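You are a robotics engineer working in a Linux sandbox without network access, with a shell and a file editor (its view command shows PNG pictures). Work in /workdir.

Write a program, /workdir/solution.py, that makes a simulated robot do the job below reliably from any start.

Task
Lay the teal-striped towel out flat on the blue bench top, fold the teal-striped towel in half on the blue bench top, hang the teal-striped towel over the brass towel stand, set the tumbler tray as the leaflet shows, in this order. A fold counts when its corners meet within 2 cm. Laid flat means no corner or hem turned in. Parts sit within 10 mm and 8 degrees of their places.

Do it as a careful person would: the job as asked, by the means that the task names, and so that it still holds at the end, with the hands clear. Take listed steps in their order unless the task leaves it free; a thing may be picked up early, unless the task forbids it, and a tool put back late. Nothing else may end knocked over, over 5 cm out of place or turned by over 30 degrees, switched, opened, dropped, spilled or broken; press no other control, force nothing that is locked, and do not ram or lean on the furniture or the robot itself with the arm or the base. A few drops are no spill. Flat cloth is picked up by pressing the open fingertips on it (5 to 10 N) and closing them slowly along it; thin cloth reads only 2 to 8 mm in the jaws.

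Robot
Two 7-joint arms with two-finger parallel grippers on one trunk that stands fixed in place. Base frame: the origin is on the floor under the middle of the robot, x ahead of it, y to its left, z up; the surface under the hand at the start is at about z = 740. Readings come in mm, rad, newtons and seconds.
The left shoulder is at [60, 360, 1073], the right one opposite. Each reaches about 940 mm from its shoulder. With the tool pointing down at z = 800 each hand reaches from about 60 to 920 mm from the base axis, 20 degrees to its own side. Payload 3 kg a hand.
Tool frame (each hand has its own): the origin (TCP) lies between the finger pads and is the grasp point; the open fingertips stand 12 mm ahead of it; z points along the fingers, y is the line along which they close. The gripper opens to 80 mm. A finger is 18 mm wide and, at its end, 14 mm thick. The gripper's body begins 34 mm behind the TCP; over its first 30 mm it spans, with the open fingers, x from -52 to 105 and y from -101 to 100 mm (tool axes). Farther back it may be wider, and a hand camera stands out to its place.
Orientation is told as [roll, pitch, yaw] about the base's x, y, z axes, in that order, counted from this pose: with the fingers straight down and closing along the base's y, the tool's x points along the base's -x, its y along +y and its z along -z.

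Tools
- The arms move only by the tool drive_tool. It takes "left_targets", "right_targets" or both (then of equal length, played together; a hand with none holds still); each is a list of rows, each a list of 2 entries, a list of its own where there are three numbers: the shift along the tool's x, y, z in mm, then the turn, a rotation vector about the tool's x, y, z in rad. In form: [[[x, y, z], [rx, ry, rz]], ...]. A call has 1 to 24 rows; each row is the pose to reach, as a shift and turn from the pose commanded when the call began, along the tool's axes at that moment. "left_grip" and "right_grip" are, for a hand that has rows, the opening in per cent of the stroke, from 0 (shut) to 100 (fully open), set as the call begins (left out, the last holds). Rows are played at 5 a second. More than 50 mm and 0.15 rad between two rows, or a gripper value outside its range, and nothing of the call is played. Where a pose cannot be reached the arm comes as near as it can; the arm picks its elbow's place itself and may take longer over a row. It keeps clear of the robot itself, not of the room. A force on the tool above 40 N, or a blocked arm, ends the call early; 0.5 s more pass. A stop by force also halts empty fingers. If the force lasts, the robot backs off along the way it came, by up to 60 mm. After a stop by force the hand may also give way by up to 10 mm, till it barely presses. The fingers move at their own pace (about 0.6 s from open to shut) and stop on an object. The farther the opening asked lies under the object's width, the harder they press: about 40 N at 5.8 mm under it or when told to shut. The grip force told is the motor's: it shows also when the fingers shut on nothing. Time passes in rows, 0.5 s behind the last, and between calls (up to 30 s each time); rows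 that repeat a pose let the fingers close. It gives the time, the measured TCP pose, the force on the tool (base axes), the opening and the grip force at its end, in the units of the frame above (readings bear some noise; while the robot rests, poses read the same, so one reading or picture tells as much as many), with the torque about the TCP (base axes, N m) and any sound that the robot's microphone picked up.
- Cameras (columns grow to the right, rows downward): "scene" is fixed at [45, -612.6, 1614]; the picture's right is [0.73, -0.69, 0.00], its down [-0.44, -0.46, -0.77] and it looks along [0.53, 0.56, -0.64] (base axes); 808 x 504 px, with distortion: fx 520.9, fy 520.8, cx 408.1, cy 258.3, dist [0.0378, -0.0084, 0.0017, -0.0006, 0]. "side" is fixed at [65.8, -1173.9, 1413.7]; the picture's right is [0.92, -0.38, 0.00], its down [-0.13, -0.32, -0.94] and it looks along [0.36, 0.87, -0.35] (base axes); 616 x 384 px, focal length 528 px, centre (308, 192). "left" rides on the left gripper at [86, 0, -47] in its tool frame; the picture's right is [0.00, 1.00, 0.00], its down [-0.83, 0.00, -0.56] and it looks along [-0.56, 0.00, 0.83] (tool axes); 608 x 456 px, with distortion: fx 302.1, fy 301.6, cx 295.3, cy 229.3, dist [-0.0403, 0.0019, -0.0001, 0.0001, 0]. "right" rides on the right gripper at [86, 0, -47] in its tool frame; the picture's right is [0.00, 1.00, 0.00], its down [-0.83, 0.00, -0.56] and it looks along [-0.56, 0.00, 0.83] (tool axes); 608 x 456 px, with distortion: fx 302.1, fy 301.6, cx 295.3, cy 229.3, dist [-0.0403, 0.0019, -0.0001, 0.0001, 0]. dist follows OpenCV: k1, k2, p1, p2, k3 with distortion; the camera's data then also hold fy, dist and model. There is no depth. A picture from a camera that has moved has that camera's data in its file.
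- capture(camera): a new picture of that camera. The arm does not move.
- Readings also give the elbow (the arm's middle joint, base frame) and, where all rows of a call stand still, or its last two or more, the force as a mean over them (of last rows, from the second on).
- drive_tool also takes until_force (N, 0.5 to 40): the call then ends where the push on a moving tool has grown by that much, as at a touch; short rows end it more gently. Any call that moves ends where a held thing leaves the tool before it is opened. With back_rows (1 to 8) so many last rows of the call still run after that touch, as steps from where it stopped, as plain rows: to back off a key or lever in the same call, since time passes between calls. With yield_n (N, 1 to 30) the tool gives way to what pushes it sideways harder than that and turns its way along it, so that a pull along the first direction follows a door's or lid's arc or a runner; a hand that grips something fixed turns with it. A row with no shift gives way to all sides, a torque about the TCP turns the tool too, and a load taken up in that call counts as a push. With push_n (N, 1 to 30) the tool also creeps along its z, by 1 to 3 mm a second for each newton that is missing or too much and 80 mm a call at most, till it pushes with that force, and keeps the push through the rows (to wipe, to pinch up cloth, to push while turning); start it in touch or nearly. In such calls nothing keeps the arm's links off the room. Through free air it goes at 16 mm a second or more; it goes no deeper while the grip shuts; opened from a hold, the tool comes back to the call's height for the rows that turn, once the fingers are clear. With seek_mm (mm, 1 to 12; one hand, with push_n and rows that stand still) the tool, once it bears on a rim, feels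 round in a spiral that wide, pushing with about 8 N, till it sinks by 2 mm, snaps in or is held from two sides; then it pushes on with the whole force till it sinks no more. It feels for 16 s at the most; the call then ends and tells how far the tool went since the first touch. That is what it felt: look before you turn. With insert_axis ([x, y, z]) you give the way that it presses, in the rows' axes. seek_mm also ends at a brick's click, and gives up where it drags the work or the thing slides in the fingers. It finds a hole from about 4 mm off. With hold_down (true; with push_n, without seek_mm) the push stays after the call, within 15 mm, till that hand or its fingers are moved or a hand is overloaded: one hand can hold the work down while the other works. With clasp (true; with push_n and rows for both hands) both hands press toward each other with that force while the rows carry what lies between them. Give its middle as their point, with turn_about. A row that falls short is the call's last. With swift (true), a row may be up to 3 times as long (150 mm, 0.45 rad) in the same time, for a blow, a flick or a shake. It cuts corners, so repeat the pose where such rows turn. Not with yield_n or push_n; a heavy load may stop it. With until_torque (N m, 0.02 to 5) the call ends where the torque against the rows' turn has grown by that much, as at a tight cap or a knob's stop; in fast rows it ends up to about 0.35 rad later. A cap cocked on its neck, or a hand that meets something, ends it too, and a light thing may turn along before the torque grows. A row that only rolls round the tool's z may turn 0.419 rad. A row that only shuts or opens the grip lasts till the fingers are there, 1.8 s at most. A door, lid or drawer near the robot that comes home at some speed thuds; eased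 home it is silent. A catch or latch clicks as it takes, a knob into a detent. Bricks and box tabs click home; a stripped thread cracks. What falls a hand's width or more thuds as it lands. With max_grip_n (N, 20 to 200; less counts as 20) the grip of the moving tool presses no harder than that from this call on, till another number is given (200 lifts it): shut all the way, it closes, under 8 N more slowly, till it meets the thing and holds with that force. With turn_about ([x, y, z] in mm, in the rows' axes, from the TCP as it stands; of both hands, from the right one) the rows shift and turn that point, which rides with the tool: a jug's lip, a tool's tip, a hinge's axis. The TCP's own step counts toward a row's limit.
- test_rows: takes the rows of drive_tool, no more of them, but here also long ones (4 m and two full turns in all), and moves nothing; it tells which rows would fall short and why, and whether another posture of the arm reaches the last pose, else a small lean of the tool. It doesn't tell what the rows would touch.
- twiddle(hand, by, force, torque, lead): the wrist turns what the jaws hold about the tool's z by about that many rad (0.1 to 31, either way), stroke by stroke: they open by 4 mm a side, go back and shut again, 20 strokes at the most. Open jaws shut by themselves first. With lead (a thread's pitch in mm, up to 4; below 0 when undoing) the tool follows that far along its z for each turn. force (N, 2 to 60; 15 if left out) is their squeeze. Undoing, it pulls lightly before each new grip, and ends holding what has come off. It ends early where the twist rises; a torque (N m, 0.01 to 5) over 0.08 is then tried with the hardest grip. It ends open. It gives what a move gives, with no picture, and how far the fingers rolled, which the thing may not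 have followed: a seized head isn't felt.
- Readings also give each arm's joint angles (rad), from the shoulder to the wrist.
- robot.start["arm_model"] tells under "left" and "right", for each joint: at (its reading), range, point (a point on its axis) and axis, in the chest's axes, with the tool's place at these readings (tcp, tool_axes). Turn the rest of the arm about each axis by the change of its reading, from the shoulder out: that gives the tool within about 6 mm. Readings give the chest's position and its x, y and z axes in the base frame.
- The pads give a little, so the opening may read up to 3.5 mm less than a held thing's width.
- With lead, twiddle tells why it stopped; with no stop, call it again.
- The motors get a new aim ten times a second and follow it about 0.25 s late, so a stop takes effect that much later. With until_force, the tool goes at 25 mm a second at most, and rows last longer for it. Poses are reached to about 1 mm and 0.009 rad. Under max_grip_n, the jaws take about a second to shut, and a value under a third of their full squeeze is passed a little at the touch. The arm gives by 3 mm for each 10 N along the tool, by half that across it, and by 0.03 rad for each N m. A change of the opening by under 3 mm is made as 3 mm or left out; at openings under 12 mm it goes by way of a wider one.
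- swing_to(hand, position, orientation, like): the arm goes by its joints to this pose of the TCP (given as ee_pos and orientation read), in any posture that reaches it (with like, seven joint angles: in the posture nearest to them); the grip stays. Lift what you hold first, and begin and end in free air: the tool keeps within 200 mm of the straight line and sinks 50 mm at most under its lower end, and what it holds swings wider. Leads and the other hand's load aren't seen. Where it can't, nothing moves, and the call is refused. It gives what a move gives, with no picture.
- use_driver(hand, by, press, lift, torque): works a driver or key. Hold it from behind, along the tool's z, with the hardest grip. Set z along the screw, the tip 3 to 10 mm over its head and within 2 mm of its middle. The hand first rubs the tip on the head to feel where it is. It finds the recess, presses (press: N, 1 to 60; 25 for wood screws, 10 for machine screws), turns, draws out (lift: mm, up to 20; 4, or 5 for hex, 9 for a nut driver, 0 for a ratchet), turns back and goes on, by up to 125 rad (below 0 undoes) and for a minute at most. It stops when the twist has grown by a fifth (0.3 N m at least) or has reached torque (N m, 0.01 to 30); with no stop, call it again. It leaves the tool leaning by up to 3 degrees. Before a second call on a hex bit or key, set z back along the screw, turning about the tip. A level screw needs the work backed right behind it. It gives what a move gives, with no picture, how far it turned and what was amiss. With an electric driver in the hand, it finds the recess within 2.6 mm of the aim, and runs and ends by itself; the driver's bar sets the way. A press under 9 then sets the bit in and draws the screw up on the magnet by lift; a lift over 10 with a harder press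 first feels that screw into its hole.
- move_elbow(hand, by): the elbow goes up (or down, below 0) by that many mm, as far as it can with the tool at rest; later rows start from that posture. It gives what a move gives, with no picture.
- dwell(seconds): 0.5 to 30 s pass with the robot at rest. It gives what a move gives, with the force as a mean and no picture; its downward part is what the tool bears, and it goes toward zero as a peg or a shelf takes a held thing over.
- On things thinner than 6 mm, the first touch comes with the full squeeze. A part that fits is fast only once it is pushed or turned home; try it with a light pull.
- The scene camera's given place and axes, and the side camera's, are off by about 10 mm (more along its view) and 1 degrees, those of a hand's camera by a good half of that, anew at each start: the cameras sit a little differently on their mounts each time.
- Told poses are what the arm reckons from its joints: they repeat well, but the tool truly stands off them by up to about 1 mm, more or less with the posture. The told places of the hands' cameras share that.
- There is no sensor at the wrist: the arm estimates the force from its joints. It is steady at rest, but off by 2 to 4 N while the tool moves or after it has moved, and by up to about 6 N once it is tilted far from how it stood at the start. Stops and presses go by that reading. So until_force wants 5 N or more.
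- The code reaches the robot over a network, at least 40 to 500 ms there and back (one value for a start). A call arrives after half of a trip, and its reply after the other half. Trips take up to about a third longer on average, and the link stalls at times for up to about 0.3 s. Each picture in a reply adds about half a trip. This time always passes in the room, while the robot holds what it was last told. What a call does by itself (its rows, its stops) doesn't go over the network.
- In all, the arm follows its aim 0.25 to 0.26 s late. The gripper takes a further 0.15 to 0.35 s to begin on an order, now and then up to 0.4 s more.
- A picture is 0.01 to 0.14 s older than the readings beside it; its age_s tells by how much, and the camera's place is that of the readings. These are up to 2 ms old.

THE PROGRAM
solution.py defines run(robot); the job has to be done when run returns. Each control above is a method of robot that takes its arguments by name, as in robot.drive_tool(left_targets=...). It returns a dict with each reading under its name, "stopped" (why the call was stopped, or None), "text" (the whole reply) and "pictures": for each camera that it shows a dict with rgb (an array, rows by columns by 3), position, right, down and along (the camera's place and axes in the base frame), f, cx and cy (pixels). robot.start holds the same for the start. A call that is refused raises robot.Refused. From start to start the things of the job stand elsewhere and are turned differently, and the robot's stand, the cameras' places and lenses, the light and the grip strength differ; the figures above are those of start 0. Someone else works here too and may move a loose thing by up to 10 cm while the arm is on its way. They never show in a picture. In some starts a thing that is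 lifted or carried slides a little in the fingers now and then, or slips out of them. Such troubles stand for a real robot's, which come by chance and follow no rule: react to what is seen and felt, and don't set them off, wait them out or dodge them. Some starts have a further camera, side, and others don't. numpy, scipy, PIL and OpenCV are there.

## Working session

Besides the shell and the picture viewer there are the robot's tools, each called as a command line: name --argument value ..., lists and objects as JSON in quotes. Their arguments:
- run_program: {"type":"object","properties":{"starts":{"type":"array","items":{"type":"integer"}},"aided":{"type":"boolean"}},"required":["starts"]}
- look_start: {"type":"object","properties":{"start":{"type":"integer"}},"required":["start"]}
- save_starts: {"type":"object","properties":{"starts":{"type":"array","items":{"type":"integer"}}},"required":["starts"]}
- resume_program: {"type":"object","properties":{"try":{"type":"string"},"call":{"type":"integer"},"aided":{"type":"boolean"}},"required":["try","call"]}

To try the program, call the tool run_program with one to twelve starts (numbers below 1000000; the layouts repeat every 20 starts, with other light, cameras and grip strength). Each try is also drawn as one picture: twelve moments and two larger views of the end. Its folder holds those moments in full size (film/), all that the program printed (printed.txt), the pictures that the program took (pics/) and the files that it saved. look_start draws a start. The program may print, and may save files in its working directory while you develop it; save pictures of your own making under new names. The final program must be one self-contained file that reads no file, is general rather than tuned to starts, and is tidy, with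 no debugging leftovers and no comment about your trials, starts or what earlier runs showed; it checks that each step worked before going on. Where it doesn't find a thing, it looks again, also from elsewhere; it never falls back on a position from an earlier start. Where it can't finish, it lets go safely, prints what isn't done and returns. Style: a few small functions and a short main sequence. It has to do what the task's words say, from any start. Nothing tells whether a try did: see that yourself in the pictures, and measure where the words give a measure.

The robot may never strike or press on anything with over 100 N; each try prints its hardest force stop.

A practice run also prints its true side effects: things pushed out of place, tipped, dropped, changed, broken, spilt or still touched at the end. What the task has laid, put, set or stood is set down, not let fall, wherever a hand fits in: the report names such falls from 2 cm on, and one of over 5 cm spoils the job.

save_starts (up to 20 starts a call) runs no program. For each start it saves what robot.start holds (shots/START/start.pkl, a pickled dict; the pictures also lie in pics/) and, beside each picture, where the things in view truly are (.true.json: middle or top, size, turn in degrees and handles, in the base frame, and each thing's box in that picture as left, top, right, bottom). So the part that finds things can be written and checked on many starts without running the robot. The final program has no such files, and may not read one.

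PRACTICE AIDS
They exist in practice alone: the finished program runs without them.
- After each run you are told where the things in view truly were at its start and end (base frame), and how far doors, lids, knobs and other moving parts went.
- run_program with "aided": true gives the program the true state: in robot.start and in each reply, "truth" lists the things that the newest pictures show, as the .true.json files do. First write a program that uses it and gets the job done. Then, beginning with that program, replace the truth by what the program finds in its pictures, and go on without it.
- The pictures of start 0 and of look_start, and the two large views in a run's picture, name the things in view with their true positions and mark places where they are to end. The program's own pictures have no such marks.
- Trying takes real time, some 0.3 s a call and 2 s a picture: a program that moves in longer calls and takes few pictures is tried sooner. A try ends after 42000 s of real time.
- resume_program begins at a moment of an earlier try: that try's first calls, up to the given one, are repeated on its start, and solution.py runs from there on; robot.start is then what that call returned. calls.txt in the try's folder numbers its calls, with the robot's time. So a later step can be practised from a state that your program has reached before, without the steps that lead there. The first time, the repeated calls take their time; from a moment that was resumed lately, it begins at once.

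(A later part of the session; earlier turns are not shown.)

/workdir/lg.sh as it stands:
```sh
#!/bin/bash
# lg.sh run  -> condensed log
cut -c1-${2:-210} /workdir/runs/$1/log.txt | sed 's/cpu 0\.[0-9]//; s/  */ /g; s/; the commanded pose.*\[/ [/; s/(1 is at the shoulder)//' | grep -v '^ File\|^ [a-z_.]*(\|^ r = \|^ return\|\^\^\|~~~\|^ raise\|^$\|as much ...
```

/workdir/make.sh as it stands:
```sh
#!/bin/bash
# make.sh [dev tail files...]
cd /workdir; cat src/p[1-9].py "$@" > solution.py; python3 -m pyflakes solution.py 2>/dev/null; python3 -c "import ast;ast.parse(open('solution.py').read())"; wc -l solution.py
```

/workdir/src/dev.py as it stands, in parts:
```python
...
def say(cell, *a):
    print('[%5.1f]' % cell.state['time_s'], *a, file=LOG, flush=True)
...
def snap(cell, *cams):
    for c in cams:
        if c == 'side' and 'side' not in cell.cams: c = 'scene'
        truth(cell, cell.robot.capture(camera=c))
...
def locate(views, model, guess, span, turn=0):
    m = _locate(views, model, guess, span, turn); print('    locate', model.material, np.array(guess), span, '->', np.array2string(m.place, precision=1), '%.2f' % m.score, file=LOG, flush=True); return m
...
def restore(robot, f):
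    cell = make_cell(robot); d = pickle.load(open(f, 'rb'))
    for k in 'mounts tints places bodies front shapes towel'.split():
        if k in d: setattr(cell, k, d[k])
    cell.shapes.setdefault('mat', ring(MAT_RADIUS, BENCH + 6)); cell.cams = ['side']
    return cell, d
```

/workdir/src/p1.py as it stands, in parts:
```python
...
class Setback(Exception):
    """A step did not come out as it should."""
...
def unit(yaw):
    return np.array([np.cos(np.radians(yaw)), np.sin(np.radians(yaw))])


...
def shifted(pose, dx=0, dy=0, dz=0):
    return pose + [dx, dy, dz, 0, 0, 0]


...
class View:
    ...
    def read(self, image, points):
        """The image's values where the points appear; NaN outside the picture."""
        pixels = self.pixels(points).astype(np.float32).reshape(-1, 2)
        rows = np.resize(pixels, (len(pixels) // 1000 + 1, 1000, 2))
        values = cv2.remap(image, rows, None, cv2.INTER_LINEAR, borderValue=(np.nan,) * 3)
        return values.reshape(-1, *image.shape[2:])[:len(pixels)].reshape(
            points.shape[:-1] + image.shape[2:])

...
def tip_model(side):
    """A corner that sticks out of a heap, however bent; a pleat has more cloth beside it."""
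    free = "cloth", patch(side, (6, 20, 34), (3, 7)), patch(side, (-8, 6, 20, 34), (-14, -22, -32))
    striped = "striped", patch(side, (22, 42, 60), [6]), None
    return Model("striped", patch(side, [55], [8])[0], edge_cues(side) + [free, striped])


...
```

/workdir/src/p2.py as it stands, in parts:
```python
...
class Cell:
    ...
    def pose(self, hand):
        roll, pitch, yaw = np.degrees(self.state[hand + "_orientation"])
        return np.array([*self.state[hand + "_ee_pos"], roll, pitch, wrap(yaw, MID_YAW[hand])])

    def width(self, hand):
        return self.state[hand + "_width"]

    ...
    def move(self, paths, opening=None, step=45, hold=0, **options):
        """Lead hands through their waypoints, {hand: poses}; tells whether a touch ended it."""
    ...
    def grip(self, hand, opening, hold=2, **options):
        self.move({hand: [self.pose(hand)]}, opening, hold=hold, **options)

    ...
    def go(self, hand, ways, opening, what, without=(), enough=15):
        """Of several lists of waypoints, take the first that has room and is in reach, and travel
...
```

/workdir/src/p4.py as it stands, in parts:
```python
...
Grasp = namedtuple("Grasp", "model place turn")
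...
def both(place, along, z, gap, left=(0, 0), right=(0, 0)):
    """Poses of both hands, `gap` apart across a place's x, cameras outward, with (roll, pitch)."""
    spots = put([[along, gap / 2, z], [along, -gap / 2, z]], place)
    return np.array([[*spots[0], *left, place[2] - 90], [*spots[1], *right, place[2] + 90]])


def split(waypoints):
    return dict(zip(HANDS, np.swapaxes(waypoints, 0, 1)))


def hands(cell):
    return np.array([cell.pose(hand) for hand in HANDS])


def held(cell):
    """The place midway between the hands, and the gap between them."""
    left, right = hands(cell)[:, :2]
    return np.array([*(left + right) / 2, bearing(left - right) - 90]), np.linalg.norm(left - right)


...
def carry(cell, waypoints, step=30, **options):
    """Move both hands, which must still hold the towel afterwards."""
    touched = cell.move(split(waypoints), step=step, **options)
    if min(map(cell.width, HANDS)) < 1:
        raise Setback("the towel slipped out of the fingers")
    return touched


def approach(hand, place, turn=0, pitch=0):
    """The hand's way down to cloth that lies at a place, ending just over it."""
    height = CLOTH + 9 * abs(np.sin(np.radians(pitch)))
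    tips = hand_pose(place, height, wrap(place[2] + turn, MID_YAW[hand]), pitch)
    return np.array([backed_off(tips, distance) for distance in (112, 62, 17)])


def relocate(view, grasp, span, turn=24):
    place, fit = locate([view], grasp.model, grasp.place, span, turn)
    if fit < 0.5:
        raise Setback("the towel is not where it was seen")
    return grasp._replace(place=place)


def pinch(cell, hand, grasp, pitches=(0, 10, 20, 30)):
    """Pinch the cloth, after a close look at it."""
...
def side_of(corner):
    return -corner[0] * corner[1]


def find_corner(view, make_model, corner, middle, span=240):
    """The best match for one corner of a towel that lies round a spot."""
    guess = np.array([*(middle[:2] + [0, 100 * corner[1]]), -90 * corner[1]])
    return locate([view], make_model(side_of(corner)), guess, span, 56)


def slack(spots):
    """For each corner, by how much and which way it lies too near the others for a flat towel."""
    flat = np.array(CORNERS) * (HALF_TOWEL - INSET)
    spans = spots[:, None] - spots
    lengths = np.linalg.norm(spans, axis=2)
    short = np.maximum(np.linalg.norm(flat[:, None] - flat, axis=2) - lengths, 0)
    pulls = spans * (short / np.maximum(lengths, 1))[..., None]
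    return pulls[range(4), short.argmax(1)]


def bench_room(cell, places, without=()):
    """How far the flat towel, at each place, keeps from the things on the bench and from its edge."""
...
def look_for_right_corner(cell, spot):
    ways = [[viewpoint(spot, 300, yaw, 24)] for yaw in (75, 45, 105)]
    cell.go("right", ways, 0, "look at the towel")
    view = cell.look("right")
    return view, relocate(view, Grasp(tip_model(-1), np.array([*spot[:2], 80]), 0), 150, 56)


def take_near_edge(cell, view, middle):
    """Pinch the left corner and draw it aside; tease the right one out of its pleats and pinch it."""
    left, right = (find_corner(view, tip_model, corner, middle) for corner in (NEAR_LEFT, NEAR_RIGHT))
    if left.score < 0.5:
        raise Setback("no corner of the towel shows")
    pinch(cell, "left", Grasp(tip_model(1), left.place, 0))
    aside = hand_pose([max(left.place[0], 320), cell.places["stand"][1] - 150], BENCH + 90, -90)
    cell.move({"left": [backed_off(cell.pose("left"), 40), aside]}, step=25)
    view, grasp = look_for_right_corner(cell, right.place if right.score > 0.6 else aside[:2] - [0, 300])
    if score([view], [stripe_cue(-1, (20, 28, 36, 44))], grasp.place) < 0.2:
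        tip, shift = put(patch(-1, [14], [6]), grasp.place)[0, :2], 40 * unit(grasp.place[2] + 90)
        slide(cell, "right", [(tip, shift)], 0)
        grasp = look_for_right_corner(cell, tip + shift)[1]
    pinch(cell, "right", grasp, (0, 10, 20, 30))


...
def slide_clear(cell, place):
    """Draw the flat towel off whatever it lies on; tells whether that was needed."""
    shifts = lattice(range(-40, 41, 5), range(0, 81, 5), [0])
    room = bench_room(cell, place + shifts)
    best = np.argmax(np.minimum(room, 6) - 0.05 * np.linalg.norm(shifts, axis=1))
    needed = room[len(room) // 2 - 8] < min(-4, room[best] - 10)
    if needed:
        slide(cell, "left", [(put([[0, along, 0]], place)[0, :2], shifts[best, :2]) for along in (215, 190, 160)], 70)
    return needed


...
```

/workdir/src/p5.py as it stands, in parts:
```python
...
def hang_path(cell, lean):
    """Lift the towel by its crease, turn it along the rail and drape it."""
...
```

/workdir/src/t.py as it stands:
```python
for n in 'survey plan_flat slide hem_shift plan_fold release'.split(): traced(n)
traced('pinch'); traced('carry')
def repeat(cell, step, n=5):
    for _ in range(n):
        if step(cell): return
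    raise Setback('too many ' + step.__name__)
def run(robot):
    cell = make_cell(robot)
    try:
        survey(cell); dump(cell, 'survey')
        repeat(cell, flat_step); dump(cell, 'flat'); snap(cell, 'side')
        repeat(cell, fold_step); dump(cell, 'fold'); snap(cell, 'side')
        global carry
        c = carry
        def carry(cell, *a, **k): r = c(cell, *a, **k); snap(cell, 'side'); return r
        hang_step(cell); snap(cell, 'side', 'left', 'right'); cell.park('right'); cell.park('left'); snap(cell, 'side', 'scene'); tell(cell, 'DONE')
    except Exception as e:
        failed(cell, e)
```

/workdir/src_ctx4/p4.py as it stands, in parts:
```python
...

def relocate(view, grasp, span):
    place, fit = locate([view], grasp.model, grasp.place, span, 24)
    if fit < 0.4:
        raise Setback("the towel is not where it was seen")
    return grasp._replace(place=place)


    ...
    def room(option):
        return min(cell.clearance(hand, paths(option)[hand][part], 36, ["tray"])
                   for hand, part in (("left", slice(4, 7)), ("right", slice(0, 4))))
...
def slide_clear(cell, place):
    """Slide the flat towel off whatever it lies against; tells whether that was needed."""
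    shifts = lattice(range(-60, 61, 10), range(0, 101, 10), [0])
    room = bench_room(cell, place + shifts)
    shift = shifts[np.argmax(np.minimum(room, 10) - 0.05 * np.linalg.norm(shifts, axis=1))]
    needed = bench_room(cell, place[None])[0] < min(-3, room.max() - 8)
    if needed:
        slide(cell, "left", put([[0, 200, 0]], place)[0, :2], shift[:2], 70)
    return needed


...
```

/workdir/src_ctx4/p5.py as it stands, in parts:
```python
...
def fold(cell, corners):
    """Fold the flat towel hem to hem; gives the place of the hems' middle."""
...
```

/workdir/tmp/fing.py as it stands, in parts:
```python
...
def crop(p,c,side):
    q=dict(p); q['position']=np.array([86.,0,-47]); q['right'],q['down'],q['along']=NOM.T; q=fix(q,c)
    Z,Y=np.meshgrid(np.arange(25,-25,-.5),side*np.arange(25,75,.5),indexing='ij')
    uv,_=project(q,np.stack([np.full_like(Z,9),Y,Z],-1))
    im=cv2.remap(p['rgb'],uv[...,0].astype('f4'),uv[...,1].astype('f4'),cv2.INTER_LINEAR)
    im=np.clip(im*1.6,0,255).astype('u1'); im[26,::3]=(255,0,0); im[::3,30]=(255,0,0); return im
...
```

View /workdir/tmp/s.png

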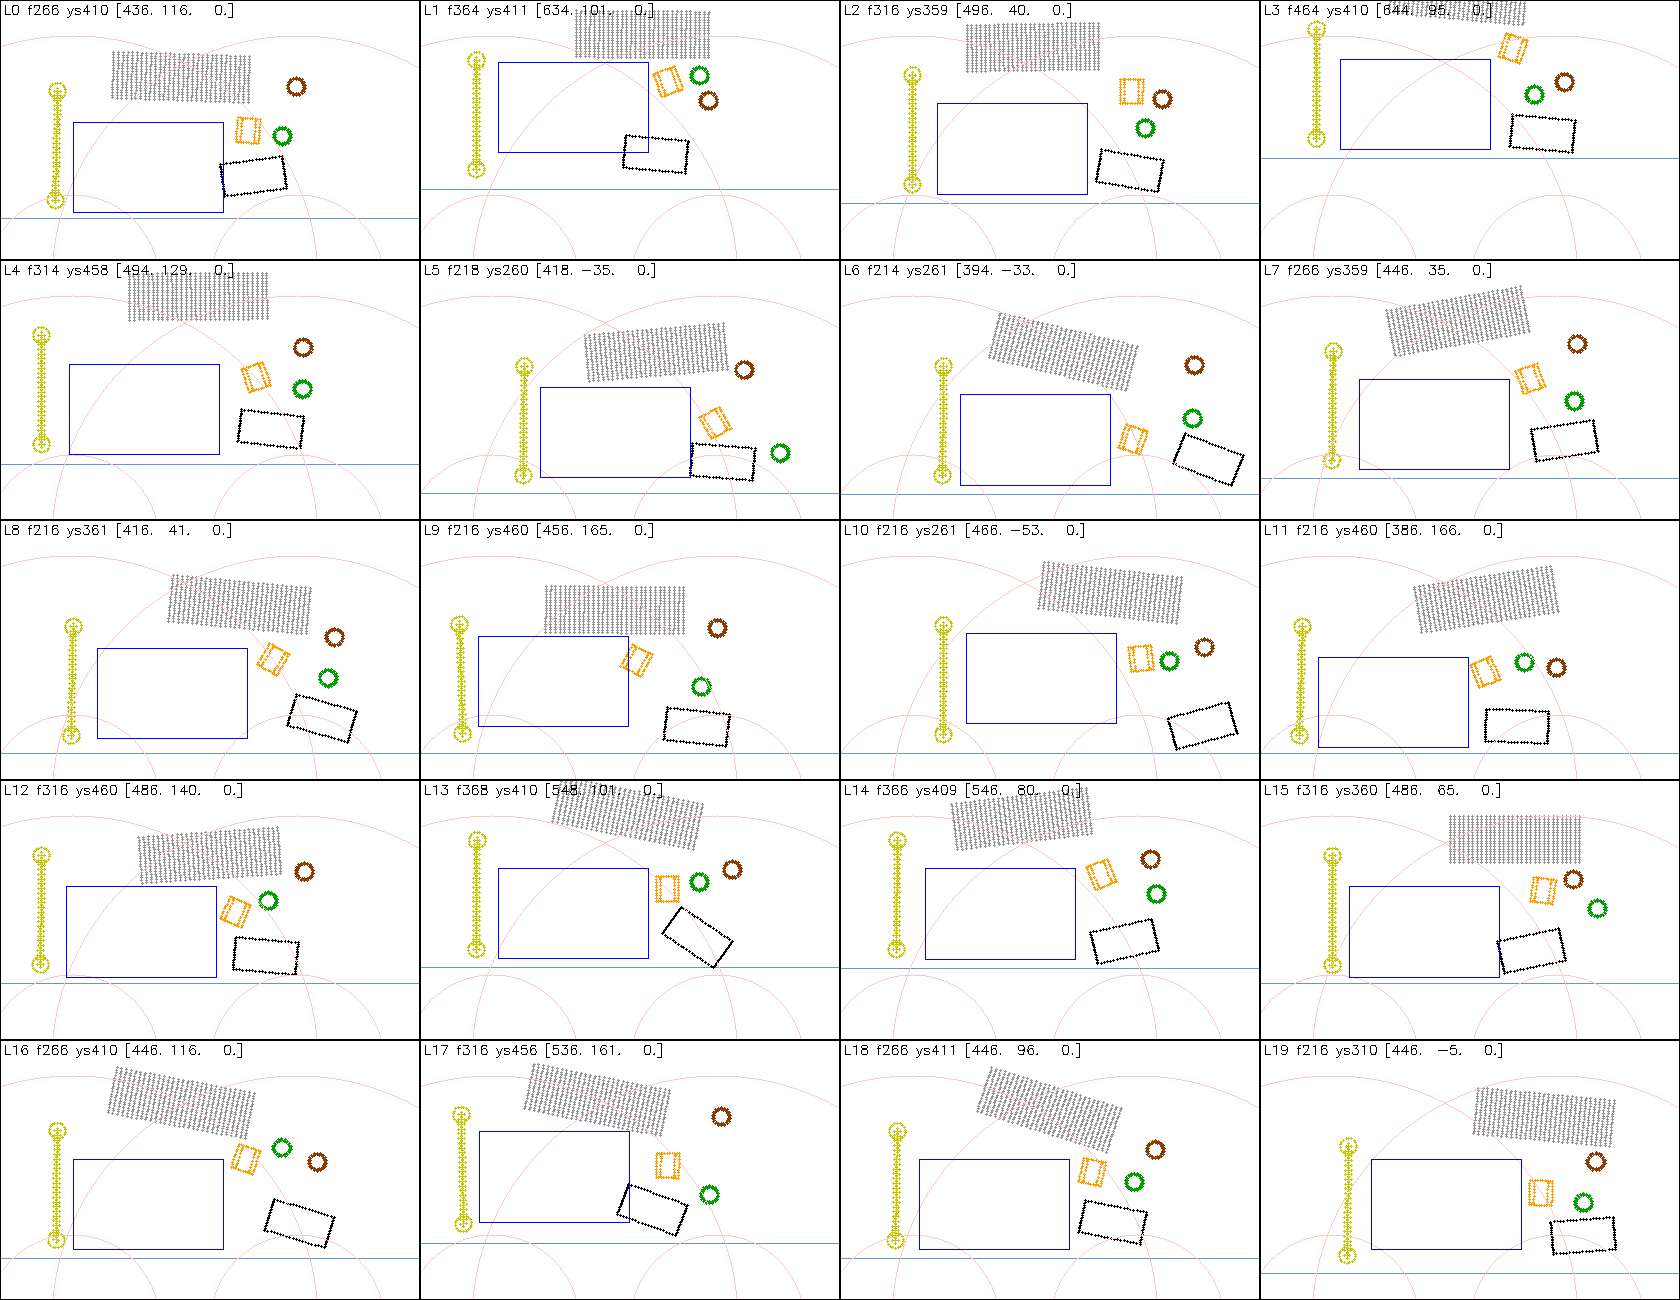

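```bash
cd /workdir && python3 - <<'E'
p='/workdir/src/p4.py'; s=open(p).read()
a=s.index('def find_corner'); b=s.index('def slack')
s=s[:a]+'''def find_corner(view, make_model, corner, middle, span=240):
    """The best match for one corner of a towel that lies round a spot, if possible with its hem aside."""
    guess = np.array([*(middle[:2] + [0, 100 * corner[1]]), -90 * corner[1] - 12])
    for turn in (32, 80):
        match = locate([view], make_model(side_of(corner)), guess, span, turn)
        if match.score > 0.6:
            break
    return match


'''+s[b:]
s=s.replace('''    return view, relocate(view, Grasp(tip_model(-1), np.array([*spot[:2], 80]), 0), 150, 56)
''','''    place, fit = find_corner(view, tip_model, NEAR_RIGHT, spot[:2] + [0, 140], 160)
    if fit < 0.5:
        raise Setback("the towel's second corner does not show")
    return view, Grasp(tip_model(-1), place, 0)
''')
s=s.replace("def relocate(view, grasp, span, turn=24):","def relocate(view, grasp, span):").replace("grasp.place, span, turn)\n    if fit < 0.5:\n        raise Setback(\"the towel is not","grasp.place, span, 24)\n    if fit < 0.5:\n        raise Setback(\"the towel is not")
s=s.replace('pinch(cell, "right", grasp, (0, 10, 20, 30))','pinch(cell, "right", grasp)')
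s=s.replace("needed = room[len(room) // 2 - 8] <","needed = bench_room(cell, place[None])[0] <")
open(p,'w').write(s)
E
./make.sh src/dev.py src/t.py
```

```text
1343 solution.py
```

run_program --starts '[0,1,3,5,6,7,9,11,12,15,16,17]' --aided true

```text
start 0: the program ran to its end; ended at 122 s after 86 calls; force stops 0; side effects: none; picture: runs/028_start0/film.png
truly, at the start (base frame, mm): 
truly, at the end (base frame, mm): 
[ 21.1] flat [0.81, 0.86, 0.44, 0.55] [300. 319. 319. 300.] [434. 218. 405.  25. 431. 215. 446.   9.]
[ 69.7] flat [0.69, 0.96, 0.85, 0.79] [31.  6. 31. 12.] [340. 348. 322. -90. 568. 350. 575. -91.]
[ 83.3] flat [0.65, 0.85, 0.88, 0.8] [24.  7. 24. 12.] [298. 343. 323. -90. 531. 368. 577. -70.]
[ 97.6] flat [0.74, 0.95, 0.89, 0.79] [27.  6. 27. 14.] [275. 339. 324. -92. 502. 380. 577. -55.]
[111.6] flat [0.71, 0.95, 0.89, 0.79] [53.  7. 53. 25.] [271. 339. 328. -92. 469. 391. 577. -38.]
[121.3] SETBACK an arm did not reach its pose repeat>flat_step>slide>move

start 1: the program ran to its end; ended at 113 s after 80 calls; force stops 0; side effects: none; picture: runs/028_start1/film.png
truly, at the start (base frame, mm): 
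truly, at the end (base frame, mm): 
[ 21.9] flat [0.9, 0.72, 0.48, 0.49] [297. 314. 314. 297.] [529. 153. 517. -46. 540. 149. 562. -57.]
[ 80.1] flat [0.94, 0.92, 0.87, 0.71] [26. 23.  8. 26.] [ 434.  327.  452. -112.  689.  344.  685.  -88.]
[ 93.5] flat [0.94, 0.92, 0.87, 0.76] [1. 9. 2. 9.] [420. 350. 438. -95. 679. 354. 687. -84.]
[108.4] flat [0.64, 0.92, 0.86, 0.87] [22. 16.  2. 22.] [457. 379. 439. -44. 713. 391. 693. -48.]
[112.0] SETBACK there is no room to slide it repeat>flat_step>slide>go>choose

start 3: the program ran to its end; ended at 232 s after 139 calls; force stops 0; side effects: none; picture: runs/028_start3/film.png
truly, at the start (base frame, mm): teal-striped towel middle [614.0, 87.0, 760.0], its own corners [[484.0, 23.0, 743.0], [598.0, 62.0, 743.0], [721.0, 75.0, 762.0], [536.0, 245.0, 744.0]], 33% lying open; blue bench top top [815.0, 20.0, 740.0], turned -90.0 degrees; tumbler tray middle [548.0, -314.0, 744.0], turned 85.0 degrees; round mat middle [838.0, -199.0, 784.0], turned -18.0 degrees; tooth glass middle [678.0, -288.0, 783.0], turned -87.0 degrees; round mat middle [824.0, -241.0, 784.0], turned -18.0 degrees; tooth glass middle [719.0, -385.0, 783.0], turned -122.0 degrees
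truly, at the end (base frame, mm): teal-striped towel middle [695.0, 343.0, 757.0], its own corners [[845.0, 426.0, 743.0], [557.0, 424.0, 743.0], [550.0, 311.0, 743.0], [846.0, 314.0, 743.0]], 29% lying open; blue bench top top [815.0, 20.0, 740.0], turned -90.0 degrees; tumbler tray middle [548.0, -314.0, 744.0], turned 85.0 degrees; round mat middle [838.0, -199.0, 784.0], turned -18.0 degrees; tooth glass middle [678.0, -288.0, 783.0], turned -87.0 degrees; round mat middle [824.0, -241.0, 784.0], turned -18.0 degrees; tooth glass middle [719.0, -385.0, 783.0], turned -122.0 degrees
[ 21.5] flat [0.9, 0.8, 0.51, 0.49] [316. 313. 313. 316.] [551. 225. 510.  29. 550. 221. 500.  39.]
[ 76.8] flat [0.82, 0.93, 0.86, 0.8] [13.  6.  2. 13.] [ 526.  307.  530. -128.  783.  319.  783. -119.]
[ 90.9] flat [0.91, 0.93, 0.85, 0.84] [0. 4. 2. 4.] [ 519.  322.  528. -120.  777.  323.  782. -117.]
[168.7] fold error [ 8.  5. 10. -3.] [493. 115.  -2.]
[231.4] DONE

start 5: the program ran to its end; ended at 130 s after 105 calls; force stops 0; side effects: service towel is still touched; picture: runs/028_start5/film.png
truly, at the start (base frame, mm): 
truly, at the end (base frame, mm): 
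[ 18.1] flat [0.8, 0.79, 0.68, 0.45] [298. 240. 224. 298.] [ 337.   -8.  328. -214.  563.  -50.  344. -221.]
[ 64.4] flat [0.82, 0.89, 0.79, 0.71] [50. 48.  6. 50.] [ 296.  122.  313. -270.  540.  186.  563. -253.]
[ 77.4] flat [0.83, 0.85, 0.78, 0.75] [2. 6. 3. 6.] [ 267.  167.  313. -269.  523.  192.  564. -247.]
[ 90.3] flat [0.83, 0.86, 0.79, 0.74] [1. 6. 0. 6.] [ 265.  187.  312. -254.  522.  214.  563. -226.]
[128.5] SETBACK there is no room to fold the towel repeat>fold_step>plan_fold>choose

start 6: the program ran to its end; ended at 69 s after 52 calls; force stops 0; side effects: none; picture: runs/028_start6/film.png
truly, at the start (base frame, mm): 
truly, at the end (base frame, mm): 
[ 19.1] flat [0.82, 0.57, 0.42, 0.39] [308. 302. 302. 308.] [ 331.   81.  296. -123.  348.   79.  278. -114.]
[ 69.0] SETBACK an arm did not reach its pose repeat>flat_step>spread>release>move

start 7: the program ran to its end; ended at 204 s after 136 calls; force stops 0; side effects: none; picture: runs/028_start7/film.png
truly, at the start (base frame, mm): 
truly, at the end (base frame, mm): 
[ 17.4] flat [0.73, 0.78, 0.43, 0.44] [315. 314. 314. 315.] [464. 141. 399. -46. 493. 126. 382. -36.]
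[ 77.6] flat [0.81, 0.85, 0.78, 0.67] [1. 7. 5. 7.] [ 324.  262.  330. -178.  581.  260.  581. -178.]
[152.7] fold error [ 6.  5.  7. -4.] [303.  60.   1.]
[204.0] DONE

start 9: the program ran to its end; ended at 72 s after 51 calls; force stops 0; side effects: none; picture: runs/028_start9/film.png
truly, at the start (base frame, mm): 
truly, at the end (base frame, mm): 
[ 18.8] flat [0.66, 0.83, 0.77, 0.46] [358. 227. 354. 358.] [342. 195. 372. -19. 537. 211. 486. 142.]
[ 66.3] flat [0.84, 0.84, 0.85, 0.77] [72.  7. 72. 37.] [273. 396. 267. -54. 457. 426. 514. -11.]
[ 71.2] SETBACK there is no room to pinch the towel repeat>flat_step>take_near_edge>pinch>go>choose

start 11: the program ran to its end; ended at 47 s after 72 calls; force stops 0; side effects: service towel is still touched; picture: runs/028_start11/film.png
truly, at the start (base frame, mm): 
truly, at the end (base frame, mm): 
[ 17.1] flat [0.86, 0.86, 0.46, 0.5] [299. 313. 313. 299.] [322. 288. 276.  95. 391. 256. 316.  77.]
[ 47.1] SETBACK an arm did not reach its pose repeat>flat_step>take_near_edge>pinch>move

start 12: the program ran to its end; ended at 88 s after 75 calls; force stops 0; side effects: none; picture: runs/028_start12/film.png
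truly, at the start (base frame, mm): 
truly, at the end (base frame, mm): 
[ 17.0] flat [0.86, 0.71, 0.44, 0.45] [304. 299. 299. 304.] [446. 192. 519.  -8. 437. 187. 500.  -7.]
[ 58.4] flat [0.89, 0.8, 0.85, 0.84] [11.  9.  1. 11.] [ 374.  316.  372. -115.  631.  326.  622. -116.]
[ 71.5] flat [0.9, 0.68, 0.85, 0.84] [1. 7. 3. 7.] [ 369.  328.  372. -111.  625.  328.  623. -113.]
[ 84.4] flat [0.91, 0.65, 0.85, 0.82] [1. 7. 1. 7.] [362. 348. 370. -93. 620. 351. 621. -91.]
[ 87.2] SETBACK there is no room to take the hem repeat>fold_step>hem_shift>choose

start 15: the program ran to its end; ended at 110 s after 84 calls; force stops 0; side effects: service towel is still touched; picture: runs/028_start15/film.png
truly, at the start (base frame, mm): 
truly, at the end (base frame, mm): 
[ 22.8] flat [0.7, 0.6, 0.43, 0.32] [317. 303. 303. 317.] [487. 127. 416. -67. 536. 102. 626.  -7.]
[ 86.4] flat [0.88, 0.53, 0.82, 0.84] [ 83. 124.  67. 124.] [ 330.  204.  380. -156.  584.  238.  512. -182.]
[105.2] SETBACK there is no room to look at the towel repeat>flat_step>take_near_edge>look_for_right_corner>go>choose

start 16: the program ran to its end; ended at 205 s after 145 calls; force stops 0; side effects: none; picture: runs/028_start16/film.png
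truly, at the start (base frame, mm): 
truly, at the end (base frame, mm): 
[ 17.6] flat [0.91, 0.7, 0.47, 0.47] [313. 310. 310. 313.] [440. 146. 380. -50. 446. 140. 369. -38.]
[ 70.7] flat [0.9, 0.89, 0.88, 0.85] [ 5. 11. 11.  2.] [ 320.  348.  319.  -92.  573.  338.  574. -101.]
[ 82.4] flat [0.92, 0.94, 0.88, 0.82] [2. 0. 2. 0.] [ 317.  340.  311. -102.  573.  337.  569. -104.]
[150.0] fold error [ 7.  3.  9. -2.] [323. 118.  -3.]
[205.1] DONE

start 17: the program ran to its end; ended at 215 s after 149 calls; force stops 0; side effects: none; picture: runs/028_start17/film.png
truly, at the start (base frame, mm): 
truly, at the end (base frame, mm): 
[ 18.6] flat [0.82, 0.65, 0.5, 0.45] [305. 300. 300. 305.] [418. 201. 478.  -2. 516. 204. 459.  -0.]
[ 64.5] flat [0.85, 0.93, 0.85, 0.77] [10. 17. 17.  4.] [422. 401. 420. -28. 674. 393. 673. -44.]
[ 78.0] flat [0.87, 0.94, 0.85, 0.79] [6. 1. 6. 1.] [423. 401. 411. -43. 674. 393. 668. -48.]
[ 91.0] flat [0.84, 0.94, 0.85, 0.82] [2. 5. 2. 5.] [428. 428. 412. -14. 684. 417. 665. -23.]
[159.6] fold error [ 7.  4.  8. -0.] [356. 160.  -2.]
[214.6] DONE
```

```bash
cd /workdir; for s in 3 7 16 17; do grep TRUTH runs/028_start$s/log.txt | tail -1; done; ls runs/028_start3/pics | grep side.png | tr '\n' ' '; ls runs/028_start7/pics | grep 'side.png\|scene.png' | tr '\n' ' '; cat sheet.py
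```

```text
[231.4] TRUTH [[845.0, 426.0, 743.0], [557.0, 424.0, 743.0], [550.0, 311.0, 743.0], [846.0, 314.0, 743.0]] 0.29 788.0
000_side.png 070_side.png 127_side.png 148_side.png 150_side.png 154_side.png 157_side.png 166_side.png 000_scene.png 000_side.png 065_side.png 123_side.png 143_side.png 145_side.png 149_side.png 152_side.png 161_side.png 162_scene.png import sys,cv2,numpy as np,glob
# sheet.py out cols scale files...
out,cols,sc=sys.argv[1],int(sys.argv[2]),float(sys.argv[3]); ims=[]
for f in sys.argv[4:]:
    im=cv2.imread(f)
    if '_left' in f or '_right' in f: im=np.ascontiguousarray(im[::-1,::-1])
    im=cv2.resize(im,(int(608*sc),int(456*sc)),interpolation=cv2.INTER_AREA if sc<1 else cv2.INTER_CUBIC)
    cv2.putText(im,f.split('/')[-1][:-4],(4,14),0,0.5,(0,0,255),1); ims.append(im)
while len(ims)%cols: ims.append(ims[0]*0)
cv2.imwrite(out,np.vstack([np.hstack(ims[i:i+cols]) for i in range(0,len(ims),cols)]))
```

```bash
cd /workdir && python3 sheet.py tmp/s.png 4 0.7 runs/028_start3/pics/{127,148,150,154,157,166}_side.png runs/028_start3/pics/15[89]_*t.png runs/028_start7/pics/{123,143,145,149,152,161}_side.png runs/028_start7/pics/15[34]_*t.png; ./lg.sh 028_start7 | tail -22
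```

```text
[121.5] pinch right L [ 336. -126. 798. -30. 0. 2.] 4.3 R [ 570. -142. 757. -1. 20. 179.] 7.2 
[121.5] plan_fold [294. 65. 0.] L [ 336. -126. 798. -30. 0. 2.] 4.3 R [ 570. -142. 757. -1. 20. 179.] 7.2 
[130.0] carry False L [ 249. 192. 1234. 0. 0. -90.] 4.3 R [ 250. -56. 1229. 0. 1. 90.] 4.3 
[138.1] carry False L [410. 191. 861. 0. -0. -90.] 4.3 R [409. -61. 862. -0. 0. 90.] 4.7 
 locate teal [314. 194. 0.] 60 -> [320. 188.8 3.2] 0.99
 locate teal [314. -64. 0.] 60 -> [325.4 -67.1 6.9] 0.96
[140.8] carry False L [343. 188. 774. -0. 0. -89.] 4.3 R [349. -65. 774. 0. -0. 91.] 4.7 
[146.3] release L [322. 188. 834. 0. -0. -89.] 44.3 R [327. -66. 834. -0. 0. 91.] 43.6 
 locate teal [320. 190. 1.] 40 -> [326.4 193.7 1.7] 0.88
 locate teal [325. -68. 1.] 40 -> [332.4 -71.4 0.5] 0.77
[152.7] fold error [ 6. 5. 7. -4.] [303. 60. 1.]
[152.7] CHECKPOINT fold
 locate cloth [520. 194. 181.] 40 -> [519.6 196. 184. ] 0.99
 locate cloth [525. -64. 181.] 40 -> [525.2 -65.6 179.8] 1.00
 locate cloth [520. 196. 184.] 30 -> [519.8 191.9 179.6] 1.00
[161.9] pinch left L [520. 192. 760. 0. -0. -90.] 5.4 R [ 420. -378. 1119. 0. -0. 33.] 79.6 
 locate cloth [525. -66. 180.] 30 -> [529.8 -62.9 184. ] 1.00
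[171.6] pinch right L [520. 192. 760. 0. -0. -90.] 5.4 R [529. -62. 759. 0. -0. 94.] 8.6 
[179.5] carry False L [ 633. 218. 1207. -0. -0. -181.] 4.3 R [ 380. 204. 1192. 75. -0. -1.] 6.8 
[183.0] carry False L [ 635. 380. 1211. -0. 0. -181.] 4.3 R [ 382. 364. 1196. 75. 0. -1.] 6.8 
[189.0] carry False L [ 634. 270. 876. -45. -8. -181.] 4.3 R [380. 273. 867. 75. 0. -1.] 6.8 
[204.0] DONE
```

View /workdir/tmp/s.png

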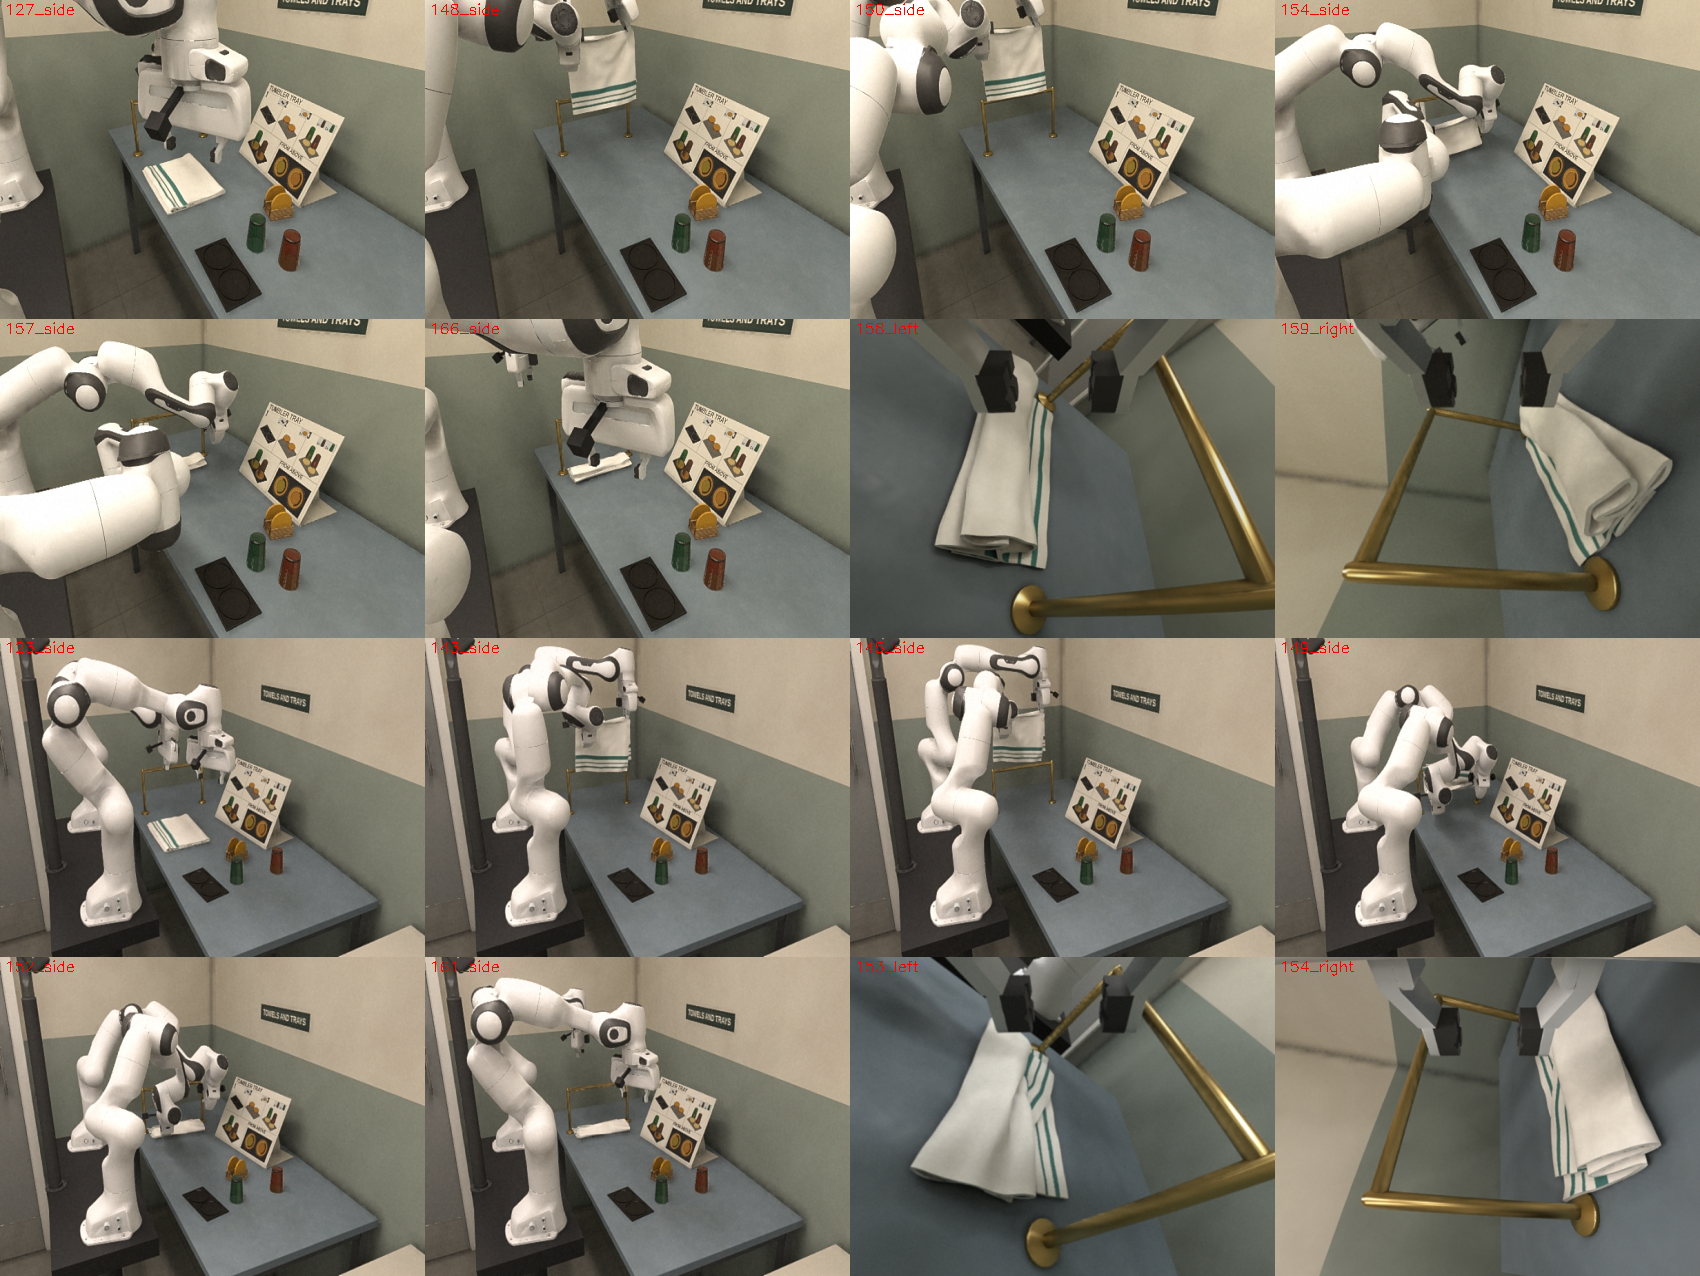

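```bash
cd /workdir && ./lg.sh 028_start3 | tail -14; sed -n '140,152p' runs/028_start3/calls.txt | cut -c1-120
cat > src/t.py <<'E'
def run(robot):
    cell, d = restore(robot, '/workdir/runs/028_start3/fold.pkl')
    path = hang_path(cell, 8)
    carry(cell, path[:4], hold=3)
    for p in path[4:-1]:
        if p is path[5]:
            carry(cell, [(path[4] * 2 + p) / 3], step=20, hold=1); snap(cell, 'left', 'right')
        carry(cell, [p], step=20, hold=1); snap(cell, 'left', 'right'); say(cell, hands(cell).ravel())
E
sed -i "s#open(f, 'rb'))#open(f, 'rb')) if isinstance(f, str) else f#" src/dev.py; ./make.sh src/dev.py src/t.py
```

```text
[191.1] pinch right L [717. 235. 760. 0. 0. -93.] 4.6 R [710. -22. 760. -0. -0. 91.] 5.3 
 no reach: left hand would fall short: row 10, 11 (row 10: the arm would meet the other arm; short by 50.0 mm and 0.07 rad; no clear posture reaches the last pose from here; it does with the tool turned by [
[202.3] carry False L [ 812. 273. 1206. 0. 25. -180.] 4.2 R [ 560. 257. 1189. 74. -0. -20.] 4.6 
[202.3] TRUTH [[853.0, 265.0, 1017.0], [557.0, 286.0, 1007.0], [555.0, 275.0, 943.0], [851.0, 267.0, 955.0]] 0.08 1212.0
[206.2] carry False L [ 814. 434. 1207. 0. 25. -180.] 4.2 R [ 561. 416. 1196. 75. 0. -20.] 4.6 
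[206.2] TRUTH [[849.0, 417.0, 1019.0], [554.0, 443.0, 1015.0], [551.0, 400.0, 955.0], [849.0, 402.0, 957.0]] 0.11 1214.0
[213.2] carry False L [ 822. 326. 876. -45. 0. -180.] 4.2 R [561. 321. 869. 75. -0. -20.] 4.2 
[213.2] TRUTH [[844.0, 385.0, 777.0], [553.0, 381.0, 776.0], [550.0, 311.0, 743.0], [847.0, 315.0, 743.0]] 0.21 875.0
[218.1] TRUTH [[845.0, 426.0, 743.0], [557.0, 424.0, 743.0], [550.0, 311.0, 743.0], [846.0, 314.0, 743.0]] 0.29 788.0
[218.1] TRUTH [[845.0, 426.0, 743.0], [557.0, 424.0, 743.0], [550.0, 311.0, 743.0], [846.0, 314.0, 743.0]] 0.29 788.0
[218.1] TRUTH [[845.0, 426.0, 743.0], [557.0, 424.0, 743.0], [550.0, 311.0, 743.0], [846.0, 314.0, 743.0]] 0.29 788.0
[231.4] TRUTH [[845.0, 426.0, 743.0], [557.0, 424.0, 743.0], [550.0, 311.0, 743.0], [846.0, 314.0, 743.0]] 0.29 788.0
[231.4] TRUTH [[845.0, 426.0, 743.0], [557.0, 424.0, 743.0], [550.0, 311.0, 743.0], [846.0, 314.0, 743.0]] 0.29 788.0
[231.4] DONE
1333 solution.py
```

```bash
cd /workdir && tail -32 runs/028_start3/calls.txt | cut -c1-100 | head -14; ./lg.sh 028_start3 | grep -A9 'CHECKPOINT fold'
```

```text
108 174.5 s capture
109 176.2 s drive_tool
110 177.6 s drive_tool
111 181.2 s drive_tool
112 181.6 s test_rows
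113 184.8 s drive_tool
114 185.1 s capture
115 186.7 s drive_tool
116 188.1 s drive_tool
117 191.1 s drive_tool
118 191.4 s test_rows
119 191.7 s test_rows
120 197.1 s drive_tool
121 202.3 s drive_tool
[168.7] CHECKPOINT fold
[168.7] TRUTH [[510.0, 260.0, 749.0], [505.0, -31.0, 750.0], [493.0, -35.0, 746.0], [502.0, 263.0, 743.0]] 0.52 759.0
 locate cloth [717. 236. 178.] 40 -> [717.4 242.5 185.3] 0.99
 locate cloth [708. -21. 178.] 40 -> [710.7 -20.6 173.9] 1.00
 locate cloth [717. 243. 185.] 30 -> [716.4 235.7 176.5] 1.00
[181.2] pinch left L [718. 235. 760. 0. 0. -93.] 4.6 R [ 420. -379. 1118. 0. 0. 33.] 79.4 
 locate cloth [711. -21. 174.] 30 -> [709.5 -22.3 180.5] 1.00
[191.1] pinch right L [717. 235. 760. 0. 0. -93.] 4.6 R [710. -22. 760. -0. -0. 91.] 5.3 
 no reach: left hand would fall short: row 10, 11 (row 10: the arm would meet the other arm; short by 50.0 mm and 0.07 rad; no clear posture reaches the last pose from here; it does with the tool turned by [
[202.3] carry False L [ 812. 273. 1206. 0. 25. -180.] 4.2 R [ 560. 257. 1189. 74. -0. -20.] 4.6 
```

```bash
cd /workdir && sed -n '100,108p' runs/028_start3/calls.txt; cat > src/t.py <<'E'
def crease_pinch(cell, hand, place, inside, opening, mode):
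    """place: crease model's place (20 inside apex), yaw toward hems"""
    turn = 90 if hand == 'left' else -90
    u = unit(place[2])
    p = np.array([*(place[:2] - u * 20 + u * (inside - opening / 2)), place[2]])
    way = cell.go(hand, [approach(hand, p, turn, 0)], opening, 'x', ['tray'], 5)
    cell.move({hand: way[1:]})
    cell.grip(hand, opening, push_n=7); say(cell, 'pressed', cell.pose(hand)); snap(cell, hand)
    if mode == 'still':
        for o in np.linspace(opening, 12, 3)[1:]:
            cell.move({hand: [shifted(cell.pose(hand), *(u * (cell.width(hand) - o) / 2))]}, o, step=3, hold=1, push_n=7)
        snap(cell, hand)
    cell.grip(hand, 0, hold=3, push_n=7, max_grip_n=200); say(cell, 'shut', cell.pose(hand), cell.width(hand)); snap(cell, hand)
def run(robot):
    cell, d = restore(robot, '/workdir/runs/028_start3/fold.pkl')
    crease_pinch(cell, 'left', np.array([716.4, 236, 178]), 14, 36, 'sym')
    crease_pinch(cell, 'right', np.array([709.5, -22, 178]), 14, 36, 'still')
    start, gap = held(cell)
    carry(cell, [both(start, -30, 950, gap - 2), both(start, -60, 1100, gap - 2)], hold=4); snap(cell, 'left', 'right', 'side')
    say(cell, hands(cell).ravel(), cell.width('left'), cell.width('right'))
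E
./make.sh src/dev.py src/t.py
```

```text
100 164.6 s drive_tool
101 165.0 s test_rows
102 168.7 s drive_tool
103 169.0 s capture
104 169.5 s capture
105 169.9 s capture
106 170.5 s test_rows
107 174.2 s drive_tool
108 174.5 s capture
1345 solution.py
```

resume_program --try "028_start3" --call 105 --aided true

```text
start 3: the program crashed; ended at 198 s after 18 calls; force stops 0; side effects: none; picture: runs/029_start3/film.png
truly, at the start (base frame, mm): teal-striped towel middle [614.0, 87.0, 760.0], its own corners [[484.0, 23.0, 743.0], [598.0, 62.0, 743.0], [721.0, 75.0, 762.0], [536.0, 245.0, 744.0]], 33% lying open; blue bench top top [815.0, 20.0, 740.0], turned -90.0 degrees; tumbler tray middle [548.0, -314.0, 744.0], turned 85.0 degrees; round mat middle [838.0, -199.0, 784.0], turned -18.0 degrees; tooth glass middle [678.0, -288.0, 783.0], turned -87.0 degrees; round mat middle [824.0, -241.0, 784.0], turned -18.0 degrees; tooth glass middle [719.0, -385.0, 783.0], turned -122.0 degrees
truly, at the end (base frame, mm): teal-striped towel middle [626.0, 115.0, 746.0], its own corners [[527.0, 270.0, 749.0], [509.0, -23.0, 750.0], [499.0, -26.0, 745.0], [520.0, 272.0, 743.0]], 52% lying open; blue bench top top [815.0, 20.0, 740.0], turned -90.0 degrees; tumbler tray middle [548.0, -314.0, 744.0], turned 85.0 degrees; round mat middle [838.0, -199.0, 784.0], turned -18.0 degrees; tooth glass middle [678.0, -288.0, 783.0], turned -87.0 degrees; round mat middle [824.0, -241.0, 784.0], turned -18.0 degrees; tooth glass middle [719.0, -385.0, 783.0], turned -122.0 degrees; coaster rack middle [833.0, -220.0, 757.0], turned -108.0 degrees; tray leaflet middle [1027.0, -46.0, 873.0], turned -96.0 degrees
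Traceback (most recent call last):
  File "solution.py", line 1344, in run
    carry(cell, [both(start, -30, 950, gap - 2), both(start, -60, 1100, gap - 2)], hold=4); snap(cell, 'left', 'right', 'side')
    ~~~~~^^^^^^^^^^^^^^^^^^^^^^^^^^^^^^^^^^^^^^^^^^^^^^^^^^^^^^^^^^^^^^^^^^^^^^^^^^^^^^^^^
  File "solution.py", line 706, in carry
    raise Setback("the towel slipped out of the fingers")
<run_path>.Setback: the towel slipped out of the fingers
```

```bash
cd /workdir; ./lg.sh 029_start3; ls runs/029_start3/pics | grep png | tr '\n' ' '; cat > tmp/crop.py <<'E'
import sys,cv2,numpy as np
# crop.py out cols x0 y0 x1 y1 scale files
out,cols=sys.argv[1],int(sys.argv[2]); x0,y0,x1,y1=map(int,sys.argv[3:7]); sc=float(sys.argv[7]); ims=[]
for f in sys.argv[8:]:
    im=cv2.imread(f)[y0:y1,x0:x1]; im=cv2.resize(im,None,fx=sc,fy=sc,interpolation=cv2.INTER_CUBIC)
    cv2.putText(im,f.split('/')[-1][:-4],(4,14),0,0.5,(0,0,255),1); ims.append(im)
while len(ims)%cols: ims.append(ims[0]*0)
cv2.imwrite(out,np.vstack([np.hstack(ims[i:i+cols]) for i in range(0,len(ims),cols)]))
E
python3 tmp/crop.py tmp/s.png 3 120 230 480 456 1.3 $(ls runs/029_start3/pics/*t.png | tail -5)
```

```text
[177.0] pressed [741. 234. 759. 0. 0. -92.]
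[177.0] TRUTH [[510.0, 261.0, 749.0], [505.0, -31.0, 750.0], [493.0, -35.0, 746.0], [502.0, 264.0, 743.0]] 0.52 759.0
[179.4] shut [740. 234. 759. 0. 0. -92.] 0.0
[179.4] TRUTH [[527.0, 270.0, 749.0], [506.0, -21.0, 750.0], [493.0, -24.0, 746.0], [520.0, 273.0, 743.0]] 0.51 758.0
[186.9] pressed [734. -22. 760. 0. -0. 88.]
[186.9] TRUTH [[528.0, 271.0, 749.0], [505.0, -22.0, 749.0], [493.0, -24.0, 745.0], [520.0, 273.0, 743.0]] 0.51 758.0
[190.3] TRUTH [[528.0, 270.0, 749.0], [507.0, -22.0, 750.0], [496.0, -25.0, 746.0], [520.0, 273.0, 743.0]] 0.52 757.0
[192.8] shut [723. -22. 760. -0. -0. 88.] 0.0
[192.8] TRUTH [[527.0, 270.0, 749.0], [509.0, -24.0, 750.0], [499.0, -26.0, 745.0], [520.0, 272.0, 743.0]] 0.52 758.0
129_left.png 135_left.png 137_left.png 143_right.png 146_right.png 148_right.png 
```

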